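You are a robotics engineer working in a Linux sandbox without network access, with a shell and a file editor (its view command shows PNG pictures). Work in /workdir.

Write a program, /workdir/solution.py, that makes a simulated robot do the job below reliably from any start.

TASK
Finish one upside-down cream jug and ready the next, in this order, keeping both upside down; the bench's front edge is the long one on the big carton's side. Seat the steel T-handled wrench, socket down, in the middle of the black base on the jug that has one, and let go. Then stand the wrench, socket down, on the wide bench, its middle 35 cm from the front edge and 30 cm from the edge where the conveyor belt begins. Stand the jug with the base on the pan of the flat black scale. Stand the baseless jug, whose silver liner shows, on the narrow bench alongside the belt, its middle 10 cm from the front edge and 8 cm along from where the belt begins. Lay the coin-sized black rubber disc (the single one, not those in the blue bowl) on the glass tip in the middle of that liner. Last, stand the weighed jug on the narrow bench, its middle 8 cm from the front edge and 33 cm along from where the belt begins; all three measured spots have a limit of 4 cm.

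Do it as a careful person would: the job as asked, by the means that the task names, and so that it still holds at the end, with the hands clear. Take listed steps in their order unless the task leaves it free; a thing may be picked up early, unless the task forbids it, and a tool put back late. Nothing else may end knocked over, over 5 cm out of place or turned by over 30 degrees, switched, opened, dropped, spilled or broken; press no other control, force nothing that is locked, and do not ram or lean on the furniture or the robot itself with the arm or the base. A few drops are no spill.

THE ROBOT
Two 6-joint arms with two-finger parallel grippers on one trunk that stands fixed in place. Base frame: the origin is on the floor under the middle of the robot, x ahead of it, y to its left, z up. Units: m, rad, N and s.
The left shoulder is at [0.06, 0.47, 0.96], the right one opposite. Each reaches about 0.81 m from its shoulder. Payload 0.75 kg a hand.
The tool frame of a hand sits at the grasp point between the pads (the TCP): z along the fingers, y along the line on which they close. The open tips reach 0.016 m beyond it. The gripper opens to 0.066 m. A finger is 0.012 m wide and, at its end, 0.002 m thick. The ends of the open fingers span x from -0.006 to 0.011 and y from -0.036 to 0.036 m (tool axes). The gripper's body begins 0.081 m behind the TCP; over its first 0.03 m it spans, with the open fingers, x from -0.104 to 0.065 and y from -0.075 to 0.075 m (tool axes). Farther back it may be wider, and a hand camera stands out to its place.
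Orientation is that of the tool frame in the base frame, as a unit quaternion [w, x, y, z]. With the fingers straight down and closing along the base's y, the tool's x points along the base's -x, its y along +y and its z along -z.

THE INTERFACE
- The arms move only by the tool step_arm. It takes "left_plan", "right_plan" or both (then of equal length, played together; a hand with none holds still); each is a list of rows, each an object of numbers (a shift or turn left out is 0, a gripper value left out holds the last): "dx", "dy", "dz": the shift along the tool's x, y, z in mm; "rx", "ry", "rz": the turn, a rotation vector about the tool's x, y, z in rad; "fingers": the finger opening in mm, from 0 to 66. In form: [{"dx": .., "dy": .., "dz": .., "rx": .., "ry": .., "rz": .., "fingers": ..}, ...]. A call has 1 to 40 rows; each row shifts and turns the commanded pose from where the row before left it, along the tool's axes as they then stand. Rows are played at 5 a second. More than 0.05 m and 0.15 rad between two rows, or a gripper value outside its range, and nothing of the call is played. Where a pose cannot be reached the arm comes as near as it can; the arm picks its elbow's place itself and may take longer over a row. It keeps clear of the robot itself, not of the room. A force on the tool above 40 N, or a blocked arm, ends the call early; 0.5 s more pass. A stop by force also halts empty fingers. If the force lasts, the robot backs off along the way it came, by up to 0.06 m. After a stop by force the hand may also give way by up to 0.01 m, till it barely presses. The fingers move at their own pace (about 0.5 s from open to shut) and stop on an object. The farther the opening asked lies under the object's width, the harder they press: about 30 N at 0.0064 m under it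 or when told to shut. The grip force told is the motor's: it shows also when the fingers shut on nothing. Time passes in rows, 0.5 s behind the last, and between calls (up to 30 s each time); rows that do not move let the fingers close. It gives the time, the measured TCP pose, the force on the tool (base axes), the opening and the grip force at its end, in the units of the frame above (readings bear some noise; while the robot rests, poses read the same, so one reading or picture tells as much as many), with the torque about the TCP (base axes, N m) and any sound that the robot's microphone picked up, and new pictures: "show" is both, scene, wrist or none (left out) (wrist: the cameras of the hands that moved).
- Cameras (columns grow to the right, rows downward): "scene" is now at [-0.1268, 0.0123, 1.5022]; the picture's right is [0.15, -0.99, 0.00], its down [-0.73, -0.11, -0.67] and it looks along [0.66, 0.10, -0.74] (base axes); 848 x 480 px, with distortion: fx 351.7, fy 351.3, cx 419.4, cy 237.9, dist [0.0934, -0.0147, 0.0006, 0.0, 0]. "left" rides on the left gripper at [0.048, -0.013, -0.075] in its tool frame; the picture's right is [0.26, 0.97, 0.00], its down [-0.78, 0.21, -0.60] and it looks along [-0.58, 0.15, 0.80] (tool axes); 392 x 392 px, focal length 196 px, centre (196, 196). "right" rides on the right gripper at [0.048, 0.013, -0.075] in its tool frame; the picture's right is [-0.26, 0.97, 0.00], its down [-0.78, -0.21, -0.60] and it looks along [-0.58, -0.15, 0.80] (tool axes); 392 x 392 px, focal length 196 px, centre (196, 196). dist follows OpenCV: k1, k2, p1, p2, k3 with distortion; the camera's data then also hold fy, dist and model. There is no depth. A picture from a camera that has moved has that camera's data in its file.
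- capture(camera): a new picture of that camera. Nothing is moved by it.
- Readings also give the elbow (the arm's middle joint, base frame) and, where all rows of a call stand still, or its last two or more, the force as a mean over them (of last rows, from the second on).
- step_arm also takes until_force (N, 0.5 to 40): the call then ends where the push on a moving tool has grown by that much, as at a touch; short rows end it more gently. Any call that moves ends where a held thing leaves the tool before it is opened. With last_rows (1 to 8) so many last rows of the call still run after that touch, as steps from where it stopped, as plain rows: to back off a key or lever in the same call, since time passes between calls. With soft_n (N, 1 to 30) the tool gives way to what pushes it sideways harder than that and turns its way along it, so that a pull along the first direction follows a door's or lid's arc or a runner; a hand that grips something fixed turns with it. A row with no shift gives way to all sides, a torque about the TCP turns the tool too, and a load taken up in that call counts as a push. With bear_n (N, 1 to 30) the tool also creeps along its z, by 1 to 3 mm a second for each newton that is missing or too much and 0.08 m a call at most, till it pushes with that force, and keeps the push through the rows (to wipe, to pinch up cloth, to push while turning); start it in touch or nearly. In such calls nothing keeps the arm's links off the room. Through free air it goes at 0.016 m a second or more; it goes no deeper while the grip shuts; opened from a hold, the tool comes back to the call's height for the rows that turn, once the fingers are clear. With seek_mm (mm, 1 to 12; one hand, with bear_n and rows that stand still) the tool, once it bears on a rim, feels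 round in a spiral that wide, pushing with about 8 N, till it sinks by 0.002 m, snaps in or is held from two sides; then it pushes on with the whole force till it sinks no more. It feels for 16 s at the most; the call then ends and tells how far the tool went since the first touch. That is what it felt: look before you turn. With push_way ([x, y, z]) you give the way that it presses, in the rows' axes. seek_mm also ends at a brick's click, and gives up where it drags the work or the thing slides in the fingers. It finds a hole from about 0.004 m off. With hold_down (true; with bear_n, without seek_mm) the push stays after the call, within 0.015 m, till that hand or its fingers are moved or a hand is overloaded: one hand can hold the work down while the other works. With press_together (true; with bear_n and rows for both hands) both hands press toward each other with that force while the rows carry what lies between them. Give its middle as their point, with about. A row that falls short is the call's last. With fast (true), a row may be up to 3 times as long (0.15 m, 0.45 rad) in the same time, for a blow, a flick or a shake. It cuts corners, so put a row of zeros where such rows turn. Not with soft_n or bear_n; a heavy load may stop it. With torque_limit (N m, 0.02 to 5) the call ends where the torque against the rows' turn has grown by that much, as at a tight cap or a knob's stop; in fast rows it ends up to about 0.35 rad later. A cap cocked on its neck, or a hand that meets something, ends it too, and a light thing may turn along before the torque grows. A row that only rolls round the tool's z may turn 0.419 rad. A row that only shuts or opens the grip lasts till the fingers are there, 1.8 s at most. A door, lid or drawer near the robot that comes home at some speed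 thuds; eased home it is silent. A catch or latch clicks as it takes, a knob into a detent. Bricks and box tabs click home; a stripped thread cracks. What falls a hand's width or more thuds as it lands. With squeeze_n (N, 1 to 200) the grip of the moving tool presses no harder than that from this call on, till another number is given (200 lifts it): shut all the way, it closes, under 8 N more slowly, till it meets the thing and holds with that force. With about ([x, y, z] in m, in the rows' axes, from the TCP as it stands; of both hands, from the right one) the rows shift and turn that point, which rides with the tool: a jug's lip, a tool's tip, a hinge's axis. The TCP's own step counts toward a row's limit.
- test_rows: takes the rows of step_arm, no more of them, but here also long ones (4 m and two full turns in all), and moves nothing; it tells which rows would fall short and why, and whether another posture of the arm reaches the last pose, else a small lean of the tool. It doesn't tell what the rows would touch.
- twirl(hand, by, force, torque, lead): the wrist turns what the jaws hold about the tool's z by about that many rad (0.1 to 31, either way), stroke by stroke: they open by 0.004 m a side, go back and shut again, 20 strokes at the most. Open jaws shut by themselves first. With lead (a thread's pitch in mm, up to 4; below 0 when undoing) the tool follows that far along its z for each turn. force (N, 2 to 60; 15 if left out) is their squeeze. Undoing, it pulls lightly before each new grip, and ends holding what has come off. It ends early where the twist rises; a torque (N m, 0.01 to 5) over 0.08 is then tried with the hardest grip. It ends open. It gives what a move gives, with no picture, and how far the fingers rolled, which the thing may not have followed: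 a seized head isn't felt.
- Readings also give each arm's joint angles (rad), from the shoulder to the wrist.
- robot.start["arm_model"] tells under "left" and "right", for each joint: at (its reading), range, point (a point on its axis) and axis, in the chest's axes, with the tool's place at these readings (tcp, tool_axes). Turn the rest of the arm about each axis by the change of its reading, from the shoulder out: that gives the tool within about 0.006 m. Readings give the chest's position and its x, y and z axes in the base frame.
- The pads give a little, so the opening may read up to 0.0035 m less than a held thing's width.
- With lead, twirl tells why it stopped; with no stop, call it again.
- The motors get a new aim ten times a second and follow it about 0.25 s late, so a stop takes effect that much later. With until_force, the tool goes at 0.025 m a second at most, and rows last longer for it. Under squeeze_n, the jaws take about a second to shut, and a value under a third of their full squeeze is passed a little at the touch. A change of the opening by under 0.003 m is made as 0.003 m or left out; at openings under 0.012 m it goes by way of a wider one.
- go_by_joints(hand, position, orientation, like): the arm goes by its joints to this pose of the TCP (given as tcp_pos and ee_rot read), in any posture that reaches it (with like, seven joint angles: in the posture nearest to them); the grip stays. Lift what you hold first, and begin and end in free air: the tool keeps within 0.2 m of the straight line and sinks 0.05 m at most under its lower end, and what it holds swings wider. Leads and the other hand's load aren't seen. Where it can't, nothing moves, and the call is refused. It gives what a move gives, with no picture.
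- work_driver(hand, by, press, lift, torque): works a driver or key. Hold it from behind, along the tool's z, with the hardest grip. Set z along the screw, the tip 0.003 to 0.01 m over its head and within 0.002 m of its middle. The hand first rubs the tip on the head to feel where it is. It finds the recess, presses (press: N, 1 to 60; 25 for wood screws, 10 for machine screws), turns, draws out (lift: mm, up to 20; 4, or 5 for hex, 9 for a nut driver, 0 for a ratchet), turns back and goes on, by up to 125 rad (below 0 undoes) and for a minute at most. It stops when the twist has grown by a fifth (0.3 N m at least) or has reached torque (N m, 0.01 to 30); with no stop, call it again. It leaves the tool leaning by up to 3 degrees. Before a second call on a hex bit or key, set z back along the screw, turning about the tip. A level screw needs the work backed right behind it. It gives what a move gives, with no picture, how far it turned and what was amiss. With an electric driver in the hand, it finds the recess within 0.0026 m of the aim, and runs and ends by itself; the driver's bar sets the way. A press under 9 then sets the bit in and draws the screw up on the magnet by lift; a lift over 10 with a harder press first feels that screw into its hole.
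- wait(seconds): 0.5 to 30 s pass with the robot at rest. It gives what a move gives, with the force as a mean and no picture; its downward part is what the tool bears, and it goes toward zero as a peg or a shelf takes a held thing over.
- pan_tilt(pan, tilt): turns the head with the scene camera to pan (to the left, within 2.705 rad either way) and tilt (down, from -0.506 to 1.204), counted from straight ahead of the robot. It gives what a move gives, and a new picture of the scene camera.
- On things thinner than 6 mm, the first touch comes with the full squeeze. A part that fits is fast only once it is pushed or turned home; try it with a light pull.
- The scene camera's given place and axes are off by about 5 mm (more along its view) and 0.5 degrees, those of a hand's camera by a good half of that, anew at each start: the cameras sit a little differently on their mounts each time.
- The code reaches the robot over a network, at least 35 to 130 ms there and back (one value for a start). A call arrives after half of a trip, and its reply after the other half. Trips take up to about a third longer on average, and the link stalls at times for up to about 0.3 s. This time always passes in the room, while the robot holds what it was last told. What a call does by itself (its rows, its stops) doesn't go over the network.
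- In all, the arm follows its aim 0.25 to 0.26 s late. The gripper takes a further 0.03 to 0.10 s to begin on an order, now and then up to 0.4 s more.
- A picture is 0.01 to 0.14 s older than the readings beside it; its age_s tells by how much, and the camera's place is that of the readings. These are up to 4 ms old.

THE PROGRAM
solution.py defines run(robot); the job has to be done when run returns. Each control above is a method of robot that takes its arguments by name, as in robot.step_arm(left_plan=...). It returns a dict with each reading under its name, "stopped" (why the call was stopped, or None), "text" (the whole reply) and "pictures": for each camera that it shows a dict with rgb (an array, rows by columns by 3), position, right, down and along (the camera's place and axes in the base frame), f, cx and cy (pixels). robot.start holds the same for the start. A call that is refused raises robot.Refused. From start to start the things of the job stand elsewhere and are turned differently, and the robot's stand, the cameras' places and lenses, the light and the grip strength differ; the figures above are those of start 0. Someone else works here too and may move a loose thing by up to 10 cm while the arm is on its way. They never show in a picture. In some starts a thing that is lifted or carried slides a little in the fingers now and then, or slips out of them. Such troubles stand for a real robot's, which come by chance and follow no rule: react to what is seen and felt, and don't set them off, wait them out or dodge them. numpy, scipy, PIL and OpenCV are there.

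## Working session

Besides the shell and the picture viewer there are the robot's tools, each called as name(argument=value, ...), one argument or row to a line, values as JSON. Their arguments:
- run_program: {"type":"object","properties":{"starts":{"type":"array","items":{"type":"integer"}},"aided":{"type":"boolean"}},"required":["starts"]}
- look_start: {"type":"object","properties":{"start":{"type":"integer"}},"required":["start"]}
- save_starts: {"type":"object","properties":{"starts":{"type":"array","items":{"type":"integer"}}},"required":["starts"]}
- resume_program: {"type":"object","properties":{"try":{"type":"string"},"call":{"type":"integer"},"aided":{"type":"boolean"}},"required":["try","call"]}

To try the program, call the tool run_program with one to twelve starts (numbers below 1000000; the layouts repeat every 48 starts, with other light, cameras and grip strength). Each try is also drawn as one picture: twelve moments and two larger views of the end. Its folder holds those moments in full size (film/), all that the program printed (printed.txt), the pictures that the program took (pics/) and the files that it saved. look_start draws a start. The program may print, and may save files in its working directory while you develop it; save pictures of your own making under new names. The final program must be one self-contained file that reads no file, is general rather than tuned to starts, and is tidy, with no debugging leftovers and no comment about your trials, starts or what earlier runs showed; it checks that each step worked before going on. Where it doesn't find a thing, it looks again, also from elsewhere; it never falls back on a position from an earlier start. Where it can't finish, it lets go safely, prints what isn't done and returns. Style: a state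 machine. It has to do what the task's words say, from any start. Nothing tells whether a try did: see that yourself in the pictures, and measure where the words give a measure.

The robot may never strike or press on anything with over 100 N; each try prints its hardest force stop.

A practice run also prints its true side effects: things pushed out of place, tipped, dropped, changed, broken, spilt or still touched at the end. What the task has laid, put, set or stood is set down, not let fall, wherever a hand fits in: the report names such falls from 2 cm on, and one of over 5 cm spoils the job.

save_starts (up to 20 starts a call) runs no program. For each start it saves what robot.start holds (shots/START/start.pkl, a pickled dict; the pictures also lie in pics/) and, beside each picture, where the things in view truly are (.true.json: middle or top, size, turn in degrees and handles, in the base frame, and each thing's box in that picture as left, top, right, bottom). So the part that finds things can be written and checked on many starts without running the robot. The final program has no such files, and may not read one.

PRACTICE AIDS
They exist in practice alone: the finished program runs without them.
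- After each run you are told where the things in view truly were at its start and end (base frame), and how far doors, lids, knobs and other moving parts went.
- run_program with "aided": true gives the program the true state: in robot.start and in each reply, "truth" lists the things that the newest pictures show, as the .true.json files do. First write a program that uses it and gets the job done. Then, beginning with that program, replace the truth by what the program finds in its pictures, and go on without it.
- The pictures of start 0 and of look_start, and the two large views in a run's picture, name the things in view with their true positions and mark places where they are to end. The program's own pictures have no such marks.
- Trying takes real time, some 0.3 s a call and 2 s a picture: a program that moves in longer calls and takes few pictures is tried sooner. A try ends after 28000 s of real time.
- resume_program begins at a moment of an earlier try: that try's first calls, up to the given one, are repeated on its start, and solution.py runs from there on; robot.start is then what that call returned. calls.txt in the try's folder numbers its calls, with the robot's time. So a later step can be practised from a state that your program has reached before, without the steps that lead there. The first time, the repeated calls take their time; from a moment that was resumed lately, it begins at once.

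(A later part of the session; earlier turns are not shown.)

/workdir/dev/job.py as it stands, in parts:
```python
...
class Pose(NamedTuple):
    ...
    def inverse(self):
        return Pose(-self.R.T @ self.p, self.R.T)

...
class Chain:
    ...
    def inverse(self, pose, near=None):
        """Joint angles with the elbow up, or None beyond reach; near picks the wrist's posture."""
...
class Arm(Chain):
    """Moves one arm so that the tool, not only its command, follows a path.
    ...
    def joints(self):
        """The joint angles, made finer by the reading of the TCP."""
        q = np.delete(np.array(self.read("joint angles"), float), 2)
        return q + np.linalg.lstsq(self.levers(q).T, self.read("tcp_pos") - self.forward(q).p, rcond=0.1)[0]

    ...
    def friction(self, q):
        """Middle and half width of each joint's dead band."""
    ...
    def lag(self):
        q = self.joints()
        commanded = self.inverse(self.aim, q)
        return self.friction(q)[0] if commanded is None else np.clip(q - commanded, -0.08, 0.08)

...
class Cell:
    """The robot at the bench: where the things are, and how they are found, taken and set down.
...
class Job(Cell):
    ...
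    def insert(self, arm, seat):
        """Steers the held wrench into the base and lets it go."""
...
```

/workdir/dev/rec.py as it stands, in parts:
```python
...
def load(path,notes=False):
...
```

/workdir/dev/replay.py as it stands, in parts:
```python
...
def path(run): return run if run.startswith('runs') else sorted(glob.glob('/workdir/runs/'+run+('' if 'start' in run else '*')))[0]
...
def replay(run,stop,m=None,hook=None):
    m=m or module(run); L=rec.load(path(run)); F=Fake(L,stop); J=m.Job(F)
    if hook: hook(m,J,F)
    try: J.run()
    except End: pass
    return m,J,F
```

run_program(
  starts=[2,4,0,10,5,15],
  aided=true,
)

```text
start 2: the program ran to its end; ended at 536 s after 304 calls; force stops 0; side effects: none; picture: runs/032_start2/film.png
truly, at the start (base frame, m): socket wrench middle [0.438, -0.288, 0.756], turned -136.0 degrees; jug base middle [0.428, -0.122, 0.96], turned 78.0 degrees; end bench top [0.78, 0.8, 0.72], turned -90.0 degrees; based vacuum jug middle [0.433, -0.098, 0.841], turned 78.0 degrees; baseless vacuum jug middle [0.56, 0.133, 0.841], turned -1.0 degrees; rubber tip guard middle [0.43, -0.21, 0.724], turned -90.0 degrees; glass tip of the liner top [0.535, 0.134, 0.943], turned -121.0 degrees; jug base middle [0.509, -0.45, 0.896], turned -52.0 degrees; jug base middle [0.511, -0.45, 0.878], turned 80.0 degrees
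truly, at the end (base frame, m): socket wrench middle [0.685, 0.362, 0.756], turned -87.0 degrees; jug base middle [0.425, -0.285, 0.96], turned 71.0 degrees; end bench top [0.78, 0.8, 0.72], turned -90.0 degrees; based vacuum jug middle [0.433, -0.262, 0.841], turned 71.0 degrees; kitchen scale pan top [0.6, -0.182, 0.738], turned 0.0 degrees; baseless vacuum jug middle [0.465, -0.031, 0.841], turned 0.0 degrees; rubber tip guard middle [0.44, -0.031, 0.948], turned -109.0 degrees; glass tip of the liner top [0.44, -0.031, 0.943], turned -120.0 degrees; jug base middle [0.509, -0.45, 0.896], turned -52.0 degrees; jug base middle [0.511, -0.45, 0.878], turned 80.0 degrees; jug base middle [0.51, -0.45, 0.86], turned -171.0 degrees; jug base middle [0.509, -0.45, 0.842], turned 35.0 degrees; jug base middle [0.511, -0.45, 0.824], turned 156.0 degrees; jug base middle [0.426, -0.572, 0.77], turned 108.0 degrees; jug base middle [0.51, -0.45, 0.806], turned 62.0 degrees; jug base middle [0.426, -0.572, 0.752], turned 62.0 degrees
truly, parts that move: jug lid turns from 0 (shut) to 70 (open) degrees: 0 at the start, 0 to 0 on the way, 0 at the end; kitchen scale tare button slides from 0 (shut) to 2 (open) mm: -0 at the start, -0 to -0 on the way, -0 at the end; mains switch turns from 0 (shut) to 90 (open) degrees: 90 at the start, 90 to 90 on the way, 90 at the end; start button slides from 0 (shut) to 4 (open) mm: -0 at the start, -0 to -0 on the way, -0 at the end; jug lid turns from 0 (shut) to 70 (open) degrees: 0 at the start, 0 to 0 on the way, 0 at the end; jug lid turns from 0 (shut) to 70 (open) degrees: 0 at the start, 0 to 0 on the way, 0 at the end; jug lid turns from 0 (shut) to 70 (open) degrees: 0 at the start, 0 to 0 on the way, 0 at the end; jug lid turns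 from 0 (shut) to 70 (open) degrees: 0 at the start, 0 to 0 on the way, 0 at the end
The job is done.
calls 304 clock 536.1

start 4: the program ran to its end; ended at 469 s after 259 calls; force stops 0; side effects: none; picture: runs/032_start4/film.png
truly, at the start (base frame, m): socket wrench middle [0.388, -0.288, 0.756], turned -136.0 degrees; jug base middle [0.378, -0.122, 0.96], turned 78.0 degrees; based vacuum jug middle [0.383, -0.098, 0.841], turned 78.0 degrees; baseless vacuum jug middle [0.454, 0.11, 0.841], turned 180.0 degrees; rubber tip guard middle [0.38, -0.21, 0.724], turned -90.0 degrees; glass tip of the liner top [0.479, 0.11, 0.943], turned 60.0 degrees; jug base middle [0.459, -0.45, 0.896], turned -52.0 degrees; jug base middle [0.461, -0.45, 0.878], turned 80.0 degrees; jug base middle [0.461, -0.45, 0.86], turned -171.0 degrees; jug base middle [0.46, -0.45, 0.842], turned 35.0 degrees; jug lid middle [0.379, -0.119, 0.729], turned to 0.0 degrees (shut 0.0, open 70.0); jug base middle [0.461, -0.45, 0.824], turned 156.0 degrees; jug base middle [0.46, -0.45, 0.806], turned 62.0 degrees; jug lid middle [0.476, 0.11, 0.729], turned to 0.0 degrees (shut 0.0, open 70.0)
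truly, at the end (base frame, m): socket wrench middle [0.654, 0.332, 0.756], turned -107.0 degrees; jug base middle [0.376, -0.295, 0.96], turned 75.0 degrees; end bench top [0.73, 0.8, 0.72], turned -90.0 degrees; based vacuum jug middle [0.382, -0.271, 0.841], turned 75.0 degrees; kitchen scale pan top [0.55, -0.182, 0.738], turned 0.0 degrees; baseless vacuum jug middle [0.377, -0.04, 0.841], turned -178.0 degrees; rubber tip guard middle [0.402, -0.039, 0.948], turned -110.0 degrees; glass tip of the liner top [0.402, -0.039, 0.943], turned 62.0 degrees; jug base middle [0.459, -0.45, 0.896], turned -52.0 degrees; jug base middle [0.461, -0.45, 0.878], turned 80.0 degrees; jug base middle [0.461, -0.45, 0.86], turned -171.0 degrees; jug base middle [0.46, -0.45, 0.842], turned 35.0 degrees; jug base middle [0.461, -0.45, 0.824], turned 156.0 degrees; jug base middle [0.46, -0.45, 0.806], turned 62.0 degrees; jug base middle [0.376, -0.571, 0.77], turned 108.0 degrees; jug base middle [0.46, -0.45, 0.788], turned -36.0 degrees
truly, parts that move: jug lid turns from 0 (shut) to 70 (open) degrees: 0 at the start, 0 to 0 on the way, 0 at the end; jug lid turns from 0 (shut) to 70 (open) degrees: 0 at the start, 0 to 0 on the way, 0 at the end; jug lid turns from 0 (shut) to 70 (open) degrees: 0 at the start, 0 to 0 on the way, 0 at the end; kitchen scale tare button slides from 0 (shut) to 2 (open) mm: -0 at the start, -0 to -0 on the way, -0 at the end; mains switch turns from 0 (shut) to 90 (open) degrees: 90 at the start, 90 to 90 on the way, 90 at the end; start button slides from 0 (shut) to 4 (open) mm: -0 at the start, -0 to -0 on the way, -0 at the end; stop button slides from 0 (shut) to 4 (open) mm: -0 at the start, -0 to -0 on the way, -0 at the end; jug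 lid turns from 0 (shut) to 70 (open) degrees: 0 at the start, 0 to 0 on the way, 0 at the end
The job is done.
calls 259 clock 469.2

start 0: the program ran to its end; ended at 598 s after 351 calls; force stops 0; side effects: none; picture: runs/032_start0/film.png
truly, at the start (base frame, m): socket wrench middle [0.438, -0.288, 0.756], turned -136.0 degrees; jug base middle [0.428, -0.122, 0.96], turned 78.0 degrees; end bench top [0.78, 0.8, 0.72], turned -90.0 degrees; based vacuum jug middle [0.433, -0.098, 0.841], turned 78.0 degrees; baseless vacuum jug middle [0.464, 0.149, 0.841], turned -173.0 degrees; rubber tip guard middle [0.43, -0.21, 0.724], turned -90.0 degrees; glass tip of the liner top [0.489, 0.152, 0.943], turned 67.0 degrees; jug base middle [0.509, -0.45, 0.896], turned -52.0 degrees; jug base middle [0.511, -0.45, 0.878], turned 80.0 degrees; jug base middle [0.511, -0.45, 0.86], turned -171.0 degrees; jug lid middle [0.429, -0.119, 0.729], turned to 0.0 degrees (shut 0.0, open 70.0); jug base middle [0.51, -0.45, 0.842], turned 35.0 degrees; jug base middle [0.511, -0.45, 0.824], turned 156.0 degrees
truly, at the end (base frame, m): socket wrench middle [0.706, 0.334, 0.756], turned -85.0 degrees; jug base middle [0.425, -0.291, 0.96], turned 77.0 degrees; end bench top [0.78, 0.8, 0.72], turned -90.0 degrees; based vacuum jug middle [0.431, -0.267, 0.841], turned 77.0 degrees; kitchen scale pan top [0.6, -0.182, 0.738], turned 0.0 degrees; baseless vacuum jug middle [0.426, -0.047, 0.841], turned -167.0 degrees; rubber tip guard middle [0.451, -0.041, 0.948], turned -133.0 degrees; glass tip of the liner top [0.451, -0.041, 0.943], turned 73.0 degrees; jug base middle [0.509, -0.45, 0.896], turned -52.0 degrees; jug base middle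 [0.511, -0.45, 0.878], turned 80.0 degrees; jug base middle [0.511, -0.45, 0.86], turned -171.0 degrees; jug base middle [0.51, -0.45, 0.842], turned 35.0 degrees; jug base middle [0.511, -0.45, 0.824], turned 156.0 degrees; jug base middle [0.426, -0.571, 0.77], turned 108.0 degrees; jug base middle [0.51, -0.45, 0.806], turned 62.0 degrees; jug base middle [0.426, -0.572, 0.752], turned 62.0 degrees
truly, parts that move: jug lid turns from 0 (shut) to 70 (open) degrees: 0 at the start, 0 to 0 on the way, 0 at the end; kitchen scale tare button slides from 0 (shut) to 2 (open) mm: -0 at the start, -0 to -0 on the way, -0 at the end; jug lid turns from 0 (shut) to 70 (open) degrees: 0 at the start, 0 to 0 on the way, 0 at the end; jug lid turns from 0 (shut) to 70 (open) degrees: 0 at the start, 0 to 0 on the way, 0 at the end; mains switch turns from 0 (shut) to 90 (open) degrees: 90 at the start, 90 to 90 on the way, 90 at the end; start button slides from 0 (shut) to 4 (open) mm: -0 at the start, -0 to -0 on the way, -0 at the end; stop button slides from 0 (shut) to 4 (open) mm: -0 at the start, -0 to -0 on the way, -0 at the end; jug lid turns from 0 (shut) to 70 (open) degrees: 0 at the start, 0 to 0 on the way, 0 at the end
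Trouble while laying the disc on the glass tip: the baseless is not where it was.
Trouble while laying the disc on the glass tip: the baseless is not where it was.
Trouble while laying the disc on the glass tip: the baseless is not where it was.
The job is done.
calls 351 clock 598.2

start 10: the program ran to its end; ended at 787 s after 438 calls; force stops 86, the hardest at 40 N; side effects: none; picture: runs/032_start10/film.png
truly, at the start (base frame, m): socket wrench middle [0.338, -0.338, 0.756], turned -136.0 degrees; jug base middle [0.328, -0.172, 0.96], turned 78.0 degrees; end bench top [0.68, 0.75, 0.72], turned -90.0 degrees; based vacuum jug middle [0.333, -0.148, 0.841], turned 78.0 degrees; kitchen scale pan top [0.5, -0.232, 0.738], turned 0.0 degrees; baseless vacuum jug middle [0.449, 0.103, 0.841], turned -4.0 degrees; rubber tip guard middle [0.33, -0.26, 0.724], turned -90.0 degrees; glass tip of the liner top [0.424, 0.105, 0.943], turned -124.0 degrees; jug base middle [0.409, -0.5, 0.896], turned -52.0 degrees; jug base middle [0.41, -0.5, 0.878], turned 80.0 degrees; jug base middle [0.41, -0.5, 0.86], turned -171.0 degrees; jug base middle [0.409, -0.5, 0.842], turned 35.0 degrees; jug base middle [0.411, -0.5, 0.824], turned 156.0 degrees; jug lid middle [0.329, -0.169, 0.729], turned to 0.0 degrees (shut 0.0, open 70.0); jug base middle [0.41, -0.5, 0.806], turned 62.0 degrees; jug base middle [0.41, -0.5, 0.788], turned -36.0 degrees
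truly, at the end (base frame, m): socket wrench middle [0.609, 0.301, 0.756], turned -150.0 degrees; jug base middle [0.33, -0.348, 0.96], turned 63.0 degrees; end bench top [0.68, 0.75, 0.72], turned -90.0 degrees; based vacuum jug middle [0.341, -0.326, 0.841], turned 63.0 degrees; kitchen scale pan top [0.5, -0.232, 0.738], turned 0.0 degrees; baseless vacuum jug middle [0.367, -0.084, 0.841], turned -1.0 degrees; rubber tip guard middle [0.342, -0.084, 0.948], turned -94.0 degrees; glass tip of the liner top [0.342, -0.084, 0.943], turned -121.0 degrees; jug base middle [0.409, -0.5, 0.896], turned -52.0 degrees; jug base middle [0.41, -0.5, 0.878], turned 80.0 degrees; jug base middle [0.41, -0.5, 0.86], turned -171.0 degrees; jug base middle [0.409, -0.5, 0.842], turned 35.0 degrees; jug base middle [0.411, -0.5, 0.824], turned 156.0 degrees; jug base middle [0.41, -0.5, 0.806], turned 62.0 degrees; jug base middle [0.41, -0.5, 0.788], turned -36.0 degrees; jug base middle [0.326, -0.622, 0.77], turned 108.0 degrees
truly, parts that move: jug lid turns from 0 (shut) to 70 (open) degrees: 0 at the start, 0 to 0 on the way, 0 at the end; kitchen scale tare button slides from 0 (shut) to 2 (open) mm: -0 at the start, -0 to -0 on the way, -0 at the end; emergency stop knob slides from 0 (shut) to 8 (open) mm: 0 at the start, 0 to 0 on the way, 0 at the end; speed dial turns from -110 (shut) to 110 (open) degrees: 0 at the start, 0 to 0 on the way, 0 at the end; stop button slides from 0 (shut) to 4 (open) mm: -0 at the start, -0 to -0 on the way, -0 at the end; start button slides from 0 (shut) to 4 (open) mm: -0 at the start, -0 to -0 on the way, -0 at the end; jug lid turns from 0 (shut) to 70 (open) degrees: 0 at the start, 0 to 0 on the way, 0 at the end; jug lid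 turns from 0 (shut) to 70 (open) degrees: 0 at the start, 0 to 0 on the way, 0 at the end
ed pose is now the measured one.
Trouble while standing the wrench on the wide bench: a hand is not free.
Trouble while standing the wrench on the wide bench: a hand is not free.
Trouble while standing the wrench on the wide bench: a hand is not free.
Trouble while standing the wrench on the wide bench: a hand is not free.
Trouble while standing the wrench on the wide bench: a hand is not free.
Trouble while laying the disc on the glass tip: the disc is not where it was.
Trouble while laying the disc on the glass tip: the fingers did not shut on the disc as they should.
Trouble while laying the disc on the glass tip: the disc sits askew in the fingers.
The job is done.
calls 438 clock 786.8

start 5: the program ran to its end; ended at 496 s after 271 calls; force stops 0; side effects: none; picture: runs/032_start5/film.png
truly, at the start (base frame, m): socket wrench middle [0.338, -0.288, 0.756], turned -136.0 degrees; jug base middle [0.328, -0.122, 0.96], turned 78.0 degrees; based vacuum jug middle [0.333, -0.098, 0.841], turned 78.0 degrees; kitchen scale pan top [0.5, -0.182, 0.738], turned 0.0 degrees; baseless vacuum jug middle [0.411, 0.114, 0.841], turned 178.0 degrees; rubber tip guard middle [0.33, -0.21, 0.724], turned -90.0 degrees; glass tip of the liner top [0.436, 0.113, 0.943], turned 58.0 degrees; jug base middle [0.409, -0.45, 0.896], turned -52.0 degrees; jug base middle [0.411, -0.45, 0.878], turned 80.0 degrees; jug base middle [0.41, -0.45, 0.86], turned -171.0 degrees; jug base middle [0.409, -0.45, 0.842], turned 35.0 degrees; jug base middle [0.411, -0.45, 0.824], turned 156.0 degrees; jug lid middle [0.329, -0.119, 0.729], turned to 0.0 degrees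 (shut 0.0, open 70.0); jug base middle [0.41, -0.45, 0.806], turned 62.0 degrees; jug lid middle [0.433, 0.113, 0.729], turned to 0.0 degrees (shut 0.0, open 70.0); jug base middle [0.41, -0.45, 0.788], turned -36.0 degrees
truly, at the end (base frame, m): socket wrench middle [0.59, 0.346, 0.756], turned 180.0 degrees; jug base middle [0.326, -0.288, 0.96], turned 75.0 degrees; end bench top [0.68, 0.8, 0.72], turned -90.0 degrees; based vacuum jug middle [0.333, -0.264, 0.841], turned 75.0 degrees; kitchen scale pan top [0.5, -0.182, 0.738], turned 0.0 degrees; baseless vacuum jug middle [0.337, -0.035, 0.841], turned 180.0 degrees; rubber tip guard middle [0.361, -0.035, 0.948], turned -93.0 degrees; glass tip of the liner top [0.362, -0.035, 0.943], turned 60.0 degrees; jug base middle [0.409, -0.45, 0.896], turned -52.0 degrees; jug base middle [0.411, -0.45, 0.878], turned 80.0 degrees; jug base middle [0.41, -0.45, 0.86], turned -171.0 degrees; jug base middle [0.409, -0.45, 0.842], turned 35.0 degrees; jug base middle [0.411, -0.45, 0.824], turned 156.0 degrees; jug base middle [0.41, -0.45, 0.806], turned 62.0 degrees; jug base middle [0.326, -0.572, 0.77], turned 108.0 degrees; jug base middle [0.41, -0.45, 0.788], turned -36.0 degrees
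truly, parts that move: jug lid turns from 0 (shut) to 70 (open) degrees: 0 at the start, 0 to 0 on the way, 0 at the end; jug lid turns from 0 (shut) to 70 (open) degrees: 0 at the start, 0 to 0 on the way, 0 at the end; jug lid turns from 0 (shut) to 70 (open) degrees: 0 at the start, 0 to 0 on the way, 0 at the end; kitchen scale tare button slides from 0 (shut) to 2 (open) mm: -0 at the start, -0 to -0 on the way, -0 at the end; mains switch turns from 0 (shut) to 90 (open) degrees: 90 at the start, 90 to 90 on the way, 90 at the end; start button slides from 0 (shut) to 4 (open) mm: -0 at the start, -0 to -0 on the way, -0 at the end; stop button slides from 0 (shut) to 4 (open) mm: -0 at the start, -0 to -0 on the way, -0 at the end; speed dial turns from -110 (shut) to 110 (open) degrees: 0 at the start, 0 to 0 on the way, 0 at the end
The job is done.
calls 271 clock 495.6

start 15: the program ran to its end; ended at 456 s after 258 calls; force stops 0; side effects: none; picture: runs/032_start15/film.png
truly, at the start (base frame, m): socket wrench middle [0.388, -0.238, 0.756], turned -136.0 degrees; jug base middle [0.378, -0.072, 0.96], turned 78.0 degrees; end bench top [0.73, 0.85, 0.72], turned -90.0 degrees; based vacuum jug middle [0.383, -0.048, 0.841], turned 78.0 degrees; kitchen scale pan top [0.55, -0.132, 0.738], turned 0.0 degrees; baseless vacuum jug middle [0.479, 0.183, 0.841], turned -11.0 degrees; rubber tip guard middle [0.38, -0.16, 0.724], turned -90.0 degrees; glass tip of the liner top [0.455, 0.188, 0.943], turned -131.0 degrees; jug base middle [0.459, -0.4, 0.896], turned -52.0 degrees; jug base middle [0.461, -0.4, 0.878], turned 80.0 degrees; jug base middle [0.46, -0.4, 0.86], turned -171.0 degrees; jug base middle [0.459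, -0.4, 0.842], turned 35.0 degrees; jug base middle [0.461, -0.4, 0.824], turned 156.0 degrees; jug lid middle [0.379, -0.069, 0.729], turned to 0.0 degrees (shut 0.0, open 70.0); jug base middle [0.46, -0.4, 0.806], turned 62.0 degrees; jug base middle [0.46, -0.4, 0.788], turned -36.0 degrees
truly, at the end (base frame, m): socket wrench middle [0.637, 0.391, 0.756], turned -11.0 degrees; jug base middle [0.378, -0.237, 0.96], turned 89.0 degrees; end bench top [0.73, 0.85, 0.72], turned -90.0 degrees; based vacuum jug middle [0.379, -0.212, 0.841], turned 89.0 degrees; kitchen scale pan top [0.55, -0.132, 0.738], turned 0.0 degrees; baseless vacuum jug middle [0.407, 0.011, 0.841], turned -17.0 degrees; rubber tip guard middle [0.383, 0.019, 0.948], turned -107.0 degrees; glass tip of the liner top [0.383, 0.019, 0.943], turned -137.0 degrees; jug base middle [0.459, -0.4, 0.896], turned -52.0 degrees; jug base middle [0.461, -0.4, 0.878], turned 80.0 degrees; jug base middle [0.46, -0.4, 0.86], turned -171.0 degrees; jug base middle [0.459, -0.4, 0.842], turned 35.0 degrees; jug base middle [0.376, -0.522, 0.77], turned 108.0 degrees; jug base middle [0.461, -0.4, 0.824], turned 156.0 degrees; jug base middle [0.384, -0.82, 0.914], turned 148.0 degrees; jug base middle [0.384, -0.82, 0.896], turned 164.0 degrees
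truly, parts that move: jug lid turns from 0 (shut) to 70 (open) degrees: 0 at the start, 0 to 0 on the way, 0 at the end; kitchen scale tare button slides from 0 (shut) to 2 (open) mm: -0 at the start, -0 to -0 on the way, -0 at the end; jug lid turns from 0 (shut) to 70 (open) degrees: 0 at the start, 0 to 0 on the way, 0 at the end; jug lid turns from 0 (shut) to 70 (open) degrees: 0 at the start, 0 to 0 on the way, 0 at the end; mains switch turns from 0 (shut) to 90 (open) degrees: 90 at the start, 90 to 90 on the way, 90 at the end; start button slides from 0 (shut) to 4 (open) mm: -0 at the start, -0 to -0 on the way, -0 at the end; stop button slides from 0 (shut) to 4 (open) mm: -0 at the start, -0 to -0 on the way, -0 at the end; jug lid turns from 0 (shut) to 70 (open) degrees: 0 at the start, 0 to 0 on the way, 0 at the end
The job is done.
calls 258 clock 455.7
```

```bash
cd /workdir; grep -n 'stand_wrench' runs/032_start10/out.txt | head -3 | cut -c1-50; awk '/stand_wrench/{f=1} f' runs/032_start10/out.txt | grep -v ' S ' | cut -c1-200 | head -30; grep -c STOP runs/032_start10/out.txt; grep -v STOP runs/032_start10/out.txt | awk '/stand_wrench/{f=1} /weigh_jug/{f=0} f' | grep -v ' S ' | tail -22 | cut -c1-170
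```

```text
47:#66 stand_wrench t=95.1 socket w [ 328. -172. 1
165:#191 stand_wrench t=310.3 socket w [609. 301. 
#66 stand_wrench t=95.1 socket w [ 328. -172. 1000.] y-146 t0 z0.964; based va [ 333. -148.  841.] y78 t0 z0.72; baseless [449. 103. 841.] y-4 t0 z0.72; rubber t [ 330. -260.  724.] y-90 t0 z0.72
  #68-68 choose left z [0.51, -0.78, -0.36] p [ 280.5 -201.4 1029.1] q [ 77.   38.7  62.  -58.6  21.9 -25.8] dyaw 15 q [ 13.8  44.6 111.5 -36.1 -48.4 -75.1] cpu 0.1
  #70 find H WrenchedJug 0.74/183 [ 339.9 -164.3  722.7] yaw 81.4 tilt [ 1.  -1.1] d [10.1  0.6  2.7]
  #72 find H WrenchedJug 0.56/132 [ 340.4 -177.5  719.3] yaw 80.9 tilt [-0.3 -0.9] d [ 3.4 -5.5 -3.6]
  #68-77 take w 5.3 off [11.3 -7.  -0.7] skew [-0.3 -0.6 -1.4] held-nominal [-0.1  1.4  0.5] cpu 2.9
  #80 held H Wrench 0.74/82 [ 329.3 -184.   985.9] yaw 30.4 tilt [-1.9  4.9] d [-1.7 -5.9  0.2]
  #79-80 check_load w 5.3 socket w [ 328. -175. 1025.] y-147 t4 z0.981 cpu 1.6
  #81 STOP stretch 0.576 the left arm was stopped: stopped in row 5 (left hand): the force on the tool passed its limit at 40 N (the readings are from after the stop); the com
  #82 STOP stretch 0.577 the left arm was stopped: stopped in row 5 (left hand): the force on the tool passed its limit at 40 N (the readings are from after the stop); the com
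  #83 STOP stretch 0.578 the left arm was stopped: stopped in row 5 (left hand): the force on the tool passed its limit at 40 N (the readings are from after the stop); the com
  #84 STOP stretch 0.578 the left arm was stopped: stopped in row 5 (left hand): the force on the tool passed its limit at 40 N (the readings are from after the stop); the com
Trouble with the wrench: the left arm was stopped: stopped in row 5 (left hand): the force on the tool passed its limit at 40 N (the readings are from after the stop); the commanded pose is now the me
  #85 STOP stretch 0.584 the left arm was stopped: stopped in row 8 (left hand): the force on the tool passed its limit at 40 N (the readings are from after the stop); the com
  #86 STOP stretch 0.585 the left arm was stopped: stopped in row 8 (left hand): the force on the tool passed its limit at 40 N (the readings are from after the stop); the com
  #89 STOP stretch 0.586 the left arm was stopped: stopped in row 4 (left hand): the force on the tool passed its limit at 40 N (the readings are from after the stop); the com
  #90 STOP stretch 0.586 the left arm was stopped: stopped in row 4 (left hand): the force on the tool passed its limit at 40 N (the readings are from after the stop); the com
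  #91 STOP stretch 0.586 the left arm was stopped: stopped in row 5 (left hand): the force on the tool passed its limit at 40 N (the readings are from after the stop); the com
  #92 STOP stretch 0.587 the left arm was stopped: stopped in row 5 (left hand): the force on the tool passed its limit at 40 N (the readings are from after the stop); the com
Trouble with the wrench: the left arm was stopped: stopped in row 5 (left hand): the force on the tool passed its limit at 40 N (the readings are from after the stop); the commanded pose is now the me
  #93 STOP stretch 0.593 the left arm was stopped: stopped in row 9 (left hand): the force on the tool passed its limit at 40 N (the readings are from after the stop); the com
  #96 STOP stretch 0.595 the left arm was stopped: stopped in row 4 (left hand): the force on the tool passed its limit at 40 N (the readings are from after the stop); the com
  #97 STOP stretch 0.594 the left arm was stopped: stopped in row 3 (left hand): the force on the tool passed its limit at 40 N (the readings are from after the stop); the com
  #98 STOP stretch 0.594 the left arm was stopped: stopped in row 4 (left hand): the force on the tool passed its limit at 40 N (the readings are from after the stop); the com
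  #99 STOP stretch 0.596 the left arm was stopped: stopped in row 7 (left hand): the force on the tool passed its limit at 40 N (the readings are from after the stop); the com
Trouble while standing the wrench on the wide bench: the left arm was stopped: stopped in row 7 (left hand): the force on the tool passed its limit at 40 N (the readings are from after the stop); the 
#99 let_go t=159.8 
  #100 STOP stretch 0.595 the left arm was stopped: stopped in row 4 (left hand): the force on the tool passed its limit at 40 N (the readings are from after the stop); the com
  #101 STOP stretch 0.595 the left arm was stopped: stopped in row 7 (left hand): the force on the tool passed its limit at 40 N (the readings are from after the stop); the com
  #102 STOP stretch 0.596 the left arm was stopped: stopped in row 6 (left hand): the force on the tool passed its limit at 40 N (the readings are from after the stop); the com
  #103 STOP stretch 0.595 the left arm was stopped: stopped in row 4 (left hand): the force on the tool passed its limit at 40 N (the readings are from after the stop); the com
86
Trouble with the wrench: the left arm was stopped: stopped in row 5 (left hand): the force on the tool passed its limit at 40 N (the readings are from after the stop); th
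Trouble while standing the wrench on the wide bench: the left arm was stopped: stopped in row 7 (left hand): the force on the tool passed its limit at 40 N (the readings 
#99 let_go t=159.8 
Trouble while standing the wrench on the wide bench: a hand is not free.
#111 let_go t=179.4 
Trouble while standing the wrench on the wide bench: a hand is not free.
#123 let_go t=199.7 
Trouble while standing the wrench on the wide bench: a hand is not free.
#135 let_go t=218.5 
Trouble while standing the wrench on the wide bench: a hand is not free.
#147 let_go t=238.3 
Trouble while standing the wrench on the wide bench: a hand is not free.
#159 let_go t=257.6 
  #171-172 by_joints [ 23.   41.8  74.7 -53.  -10.1 -50.3] [ 23.1  41.2  74.2 -53.4  -9.4 -49.5] t 284.9 cpu 0.0
  #174 held H Wrench 0.84/92 [604.9 296.8 752.8] yaw 25.8 tilt [1.3 1. ] d [-0.1  3.8  0.9]
  #173-174 check_load w 5.1 socket w [604. 305. 796.] y-150 t2 z0.756 cpu 0.1
  #176 held H Wrench 0.83/90 [607.1 292.6 735.8] yaw 25.9 tilt [0.2 0.7] d [0.2 0.1 0.1]
  #175-176 check_load w 5.1 socket w [606. 301. 779.] y-150 t2 z0.739 cpu 0.1
  #177-184 touch_down True lag [-6.2  0.9 -7. ] F [-11.2, 1.6, 9.6] cpu 0.0
  #190-191 by_joints [ -5.   38.4 120.1 -68.9 -61.3 -73.6] [ -5.   38.3 120.  -69.  -61.3 -73.4] t 310.3 cpu 0.0
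#191 stand_wrench t=310.3 socket w [609. 301. 756.] y-150 t0 z0.72; based va [ 333. -148.  841.] y78 t0 z0.72; baseless [449. 103. 841.] y-4 t0 z0.72; rubber t [ 330. -26
  #192-193 by_joints [ -9.3   8.3 109.6 -36.   15.5 -46.2] [ -9.2   9.2 110.1 -36.1  15.3 -46.2] t 314.6 cpu 0.0
```

```bash
cd /workdir; cat /tmp/t.py; ./py /tmp/t.py 032_start10 left 76 90 | cut -c1-220; ./py - <<'E'
import sys; sys.path.insert(0,'/workdir/dev')
import rec
L=rec.load('/workdir/runs/032_start10'); print(L[81][2]['text'][:600])
E
```

```text
import sys
from moves import *
def torques(C,q,r,h):
    T=C.forward(q); F=np.array(r[h+'_wrist_force']); M=np.array(r[h+'_ft_torque']); out=[]
    for e in np.eye(6):
        P=C.forward(q+1e-5*e); out.append((F@(P.p-T.p)+M@turn_of(P.R@T.R.T))/1e-5)
    return np.array(out)
if __name__=='__main__':
  run,h=sys.argv[1:3]; L=rec.load('/workdir/runs/'+run); C=Chain(h)
  for m in moves(run):
    if m['h']==h and int(sys.argv[3])<=m['n']<=int(sys.argv[4]):
        print(m['n'],'dq',(m['q']-m['q0'])[1:3]*1000,'lag',(m['q']-m['c'][-1])[[1,2,4]]*1000,'tau',torques(C,m['q'],L[m['n']][2],h)[[1,2,4]].round(2).tolist(),'F',m['F'],'s %.3f r %.2f'%(C.stretch(m['q']),length((m['p']-C.shoulder)[:2])),'g',m['g'])
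76 dq [ 0. -4.] lag [31.1  6.2  6.6] tau [2.36, 3.07, 1.43] F [-0.7 10.7 -4.6] s 0.567 r 0.72 g 0.1
77 dq [ 0. -2.] lag [31.1  4.2  9.6] tau [-1.07, 1.12, 1.19] F [-1.2 12.7 -0.1] s 0.567 r 0.72 g 32.5
78 dq [  0. -85.] lag [85.4 14.3  1. ] tau [10.63, 5.47, 0.18] F [  2.3  -8.8 -14.2] s 0.576 r 0.72 g 32.3
79 dq [0. 0.] lag [52.9  9.8  3.5] tau [4.29, 0.1, -1.59] F [  3.5 -18.6  -3.5] s 0.576 r 0.72 g 33.3
80 dq [0. 0.] lag [52.9  9.8  3.5] tau [4.05, 1.24, -0.71] F [ 2.1 -8.9 -4.8] s 0.576 r 0.72 g 33.1
87 dq [0. 2.] lag [19.7  0.7  4.8] tau [1.76, -1.56, -2.23] F [  4.3 -20.1   1.2] s 0.585 r 0.72 g 33.1
88 dq [ 0. -2.] lag [49.   9.   6.2] tau [8.26, 3.95, -0.03] F [  2.2  -9.4 -10.4] s 0.585 r 0.72 g 32.8
clock: 131.3
left_tcp_pos: [0.2964, -0.2096, 1.0486]
left_ee_rot: [0.519, 0.786, 0.289, 0.171]
left_wrist_force: [0.2, -5.7, 1.2]
left_ft_torque: [0.07, 0.3, 0.3]
left_gripper_width: 0.0053
left_grip_force: 33.3
left_joint angles: [1.346, 0.763, 0.0, 0.831, -0.799, 0.583, -0.639]
left_elbow: [0.116, 0.2261, 1.1361]
right_tcp_pos: [0.2761, -0.5198, 1.1497]
right_ee_rot: [0.052, -0.001, 0.999, -0.008]
right_wrist_force: [-2.4, 1.4, -3.3]
right_ft_torque: [-0.12, -0.22, -0.02]
right_gripper_width: 0.0659
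right_grip_force: 0.0
right_joint angles: [-0.236, -0.475, 0.0, 1.726, 0.01, 1.785, -0.236]
r
```

```bash
cd /workdir; cat > /tmp/r.py <<'E'
import sys; sys.path.insert(0,'/workdir/dev')
from replay import *
run,lo,hi=sys.argv[1],int(sys.argv[2]),int(sys.argv[3])
def hook(m,J,F):
    f=m.Arm.send
    def send(a,poses,*p,**k):
        if lo<=F.n+1<=hi and poses:
            q=a.joints(); print(F.n+1,'q',np.degrees(q).round(1),'lag',(a.lag()*1000).round(),'mid',(a.friction(q)[0]*1000).round(),'half',(a.friction(q)[1]*1000).round())
            for P in poses[:int(sys.argv[4])]: print('     ',((a.inverse(P,q)-q)*1000).round())
        return f(a,poses,*p,**k)
    m.Arm.send=send
    g=m.Cell.routes
    def routes(s,arm,start,end):
        for r,al in g(s,arm,start,end):
            if lo<=F.n+1<=hi: print('route',[np.degrees(x).round().tolist() for x in r[1:]],al)
            yield r,al
    m.Cell.routes=routes
replay(run,hi+1,hook=hook)
E
./py /tmp/r.py 032_start10 81 82 7 | cut -c1-200
```

```text
route [[77.0, 44.0, 48.0, -47.0, 32.0, -37.0], [18.0, 39.0, 112.0, -21.0, -42.0, -84.0], [18.0, 39.0, 112.0, -21.0, -42.0, -84.0]] 0.0
route [[77.0, 44.0, 48.0, -47.0, 32.0, -37.0], [18.0, 39.0, 112.0, -21.0, -42.0, -84.0], [18.0, 39.0, 112.0, -21.0, -42.0, -84.0]] 0.0
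route [[77.0, 44.0, 48.0, -47.0, 32.0, -37.0], [18.0, 39.0, 112.0, -21.0, -42.0, -84.0], [18.0, 39.0, 112.0, -21.0, -42.0, -84.0]] 0.0
route [[77.0, 44.0, 48.0, -47.0, 32.0, -37.0], [18.0, 7.0, 101.0, -100.0, -14.0, 1.0], [18.0, 39.0, 112.0, -21.0, -42.0, -84.0]] 0.0
route [[77.0, 44.0, 48.0, -47.0, 32.0, -37.0], [17.0, -3.0, 115.0, -90.0, -15.0, -10.0], [18.0, 39.0, 112.0, -21.0, -42.0, -84.0]] 0.0
route [[77.0, 44.0, 48.0, -47.0, 32.0, -37.0], [16.0, -14.0, 126.0, -89.0, -16.0, -12.0], [18.0, 39.0, 112.0, -21.0, -42.0, -84.0]] 0.0
route [[77.0, 38.0, 53.0, -46.0, 32.0, -38.0], [18.0, 7.0, 101.0, -100.0, -14.0, 1.0], [18.0, 39.0, 112.0, -21.0, -42.0, -84.0]] 0.0
route [[78.0, 28.0, 69.0, -56.0, 28.0, -27.0], [17.0, -3.0, 115.0, -90.0, -15.0, -10.0], [18.0, 39.0, 112.0, -21.0, -42.0, -84.0]] 0.0
route [[79.0, 16.0, 88.0, -68.0, 26.0, -13.0], [16.0, -14.0, 126.0, -89.0, -16.0, -12.0], [18.0, 39.0, 112.0, -21.0, -42.0, -84.0]] 0.0
route [[77.0, 44.0, 48.0, -47.0, 32.0, -37.0], [18.0, 6.0, 99.0, -112.0, -15.0, 13.0], [18.0, 39.0, 112.0, -21.0, -42.0, -84.0]] 0.0
route [[77.0, 44.0, 48.0, -47.0, 32.0, -37.0], [17.0, -4.0, 112.0, -103.0, -15.0, 3.0], [18.0, 39.0, 112.0, -21.0, -42.0, -84.0]] 0.0
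route [[77.0, 44.0, 48.0, -47.0, 32.0, -37.0], [16.0, -15.0, 124.0, -101.0, -16.0, 1.0], [18.0, 39.0, 112.0, -21.0, -42.0, -84.0]] 0.0
route [[78.0, 32.0, 59.0, -47.0, 32.0, -37.0], [18.0, 39.0, 112.0, -21.0, -42.0, -84.0], [18.0, 39.0, 112.0, -21.0, -42.0, -84.0]] 0.0
route [[78.0, 28.0, 67.0, -51.0, 30.0, -32.0], [18.0, 39.0, 112.0, -21.0, -42.0, -84.0], [18.0, 39.0, 112.0, -21.0, -42.0, -84.0]] 0.0
route [[79.0, 15.0, 86.0, -63.0, 27.0, -19.0], [18.0, 39.0, 112.0, -21.0, -42.0, -84.0], [18.0, 39.0, 112.0, -21.0, -42.0, -84.0]] 0.0
route [[78.0, 32.0, 59.0, -47.0, 32.0, -37.0], [18.0, 6.0, 99.0, -112.0, -15.0, 13.0], [18.0, 39.0, 112.0, -21.0, -42.0, -84.0]] 0.0
route [[78.0, 28.0, 67.0, -51.0, 30.0, -32.0], [17.0, -4.0, 112.0, -103.0, -15.0, 3.0], [18.0, 39.0, 112.0, -21.0, -42.0, -84.0]] 0.0
route [[79.0, 15.0, 86.0, -63.0, 27.0, -19.0], [16.0, -15.0, 124.0, -101.0, -16.0, 1.0], [18.0, 39.0, 112.0, -21.0, -42.0, -84.0]] 0.0
route [[78.0, 24.0, 58.0, -39.0, 40.0, -47.0], [18.0, 4.0, 86.0, 35.0, 25.0, -133.0], [18.0, 39.0, 112.0, -21.0, -42.0, -84.0]] 0.0
81 q [ 77.1  43.8  47.6 -47.   31.7 -37.2] lag [ 0. 53. 10.  0.  4. 20.] mid [ 0. 53. 12. -1.  5. 13.] half [ 3. 27.  8.  2.  4.  3.]
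      [ -0. -85. -21.   1.   3. -22.]
      [  0. -99. -21.   8.  14. -21.]
      [   1. -120.  -21.   12.   30.  -27.]
      [   5. -145.  -21.   18.   49.  -33.]
      [   5. -173.  -21.   23.   69.  -40.]
      [   6. -200.  -21.   29.   90.  -48.]
      [   7. -226.  -21.   34.  109.  -54.]
82 q [ 77.1  43.7  47.6 -45.8  33.4 -36.6] lag [ 0.  0. -0.  0. -0.  0.] mid [ 0. 53. 11. -1.  5. 13.] half [ 3. 27.  8.  2.  4.  3.]
      [  0. -85. -21.   1.   3.  -1.]
      [  0. -99. -21.   7.  13. -22.]
      [   1. -119.  -21.   10.   26.  -28.]
      [   5. -144.  -21.   14.   43.  -35.]
      [   5. -172.  -21.   18.   62.  -43.]
      [   6. -199.  -21.   22.   80.  -51.]
      [   7. -224.  -21.   26.   97.  -58.]
```

```bash
cd /workdir; ./py /tmp/r.py 028_start12 85 85 12 | cut -c1-200 | tail -15; ./py /tmp/r.py 028_start12 92 92 6 | cut -c1-200 | tail -8;  ./py /tmp/t.py 028_start12 left 81 96 | cut -c1-220
```

```text
route [[9.0, 46.0, 42.0, 1.0, 26.0, 91.0], [9.0, 51.0, 82.0, -7.0, -19.0, 100.0]] 0.018
85 q [55.  46.  42.1  1.4 26.2 90.8] lag [ -0.  52.   8.  -3.  14. -16.] mid [ -1.  53.  17.   6.   3. -11.] half [ 3. 27.  8.  2.  4.  3.]
      [ -8. -52.  -8.   3. -14.  16.]
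      [-25. -52.  -8.   3. -14.  16.]
      [-51. -52.  -8.   3. -14.  16.]
      [-86. -52.  -8.   3. -14.  16.]
      [-128.  -52.   -8.    3.  -14.   16.]
      [-177.  -52.   -8.    3.  -14.   16.]
      [-230.  -52.   -8.    3.  -14.   16.]
      [-287.  -52.   -8.    3.  -14.   16.]
      [-346.  -52.   -8.    3.  -14.   16.]
      [-406.  -52.   -8.    3.  -14.   16.]
      [-467.  -52.   -8.    3.  -14.   16.]
      [-526.  -52.   -8.    3.  -14.   16.]
route [[9.0, 47.0, 39.0, -0.0, 29.0, 92.0], [9.0, 51.0, 82.0, -7.0, -19.0, 100.0]] 0.018
92 q [38.5 46.7 38.9 -0.  29.1 91.8] lag [-1. 50. 18. -2. -4.  1.] mid [-1. 51. 18.  3. -2. -6.] half [ 3. 27.  8.  2.  4.  3.]
      [-10. -50. -18.   2.   4.  -1.]
      [-31. -50. -18.   2.   4.  -1.]
      [-64. -50. -18.   2.   4.  -1.]
      [-105.  -50.  -18.    2.    4.   -1.]
      [-154.  -50.  -18.    2.    4.   -1.]
      [-207.  -50.  -18.    2.    4.   -1.]
81 dq [0. 0.] lag [33.6  4.1  8.9] tau [-0.01, -0.28, -0.32] F [ 1.1 -0.9 -0.2] s 0.575 r 0.74 g 26.8
82 dq [  2. -89.] lag [83.2 24.4  1.6] tau [11.1, 6.12, 1.67] F [  3.8  -6.2 -14.7] s 0.583 r 0.74 g 27.5
83 dq [ 0. -8.] lag [53.2  9.2 13.2] tau [6.38, 6.62, 3.34] F [-11.4  15.7 -11.5] s 0.584 r 0.74 g 27.2
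84 dq [ 0. -2.] lag [53.2  7.2 13.2] tau [7.32, 7.17, 3.5] F [-10.2  16.1 -12.8] s 0.584 r 0.74 g 26.7
90 dq [  3. -63.] lag [ 20.6  28.5 -12.2] tau [5.59, 3.23, 1.03] F [ 2.6 -1.9 -7.1] s 0.588 r 0.74 g 26.1
91 dq [0. 0.] lag [49.9 19.9 -5.6] tau [5.9, -0.5, -2.12] F [ 27.4 -22.   -2.7] s 0.588 r 0.74 g 27.3
93 dq [ -2. 262.] lag [  2.8  31.5 -15.5] tau [0.83, -0.8, -0.36] F [ 9.7  0.1 -0.3] s 0.564 r 0.74 g 27.0
95 dq [ 32. 127.] lag [16.5  3.7 14.2] tau [-0.36, -0.87, 0.06] F [ 4.1 -0.1  0.3] s 0.496 r 0.68 g 26.5
96 dq [1. 2.] lag [17.5  5.7  7.2] tau [-0.99, -1.5, -0.13] F [5.5 0.2 1. ] s 0.496 r 0.67 g 27.6
```

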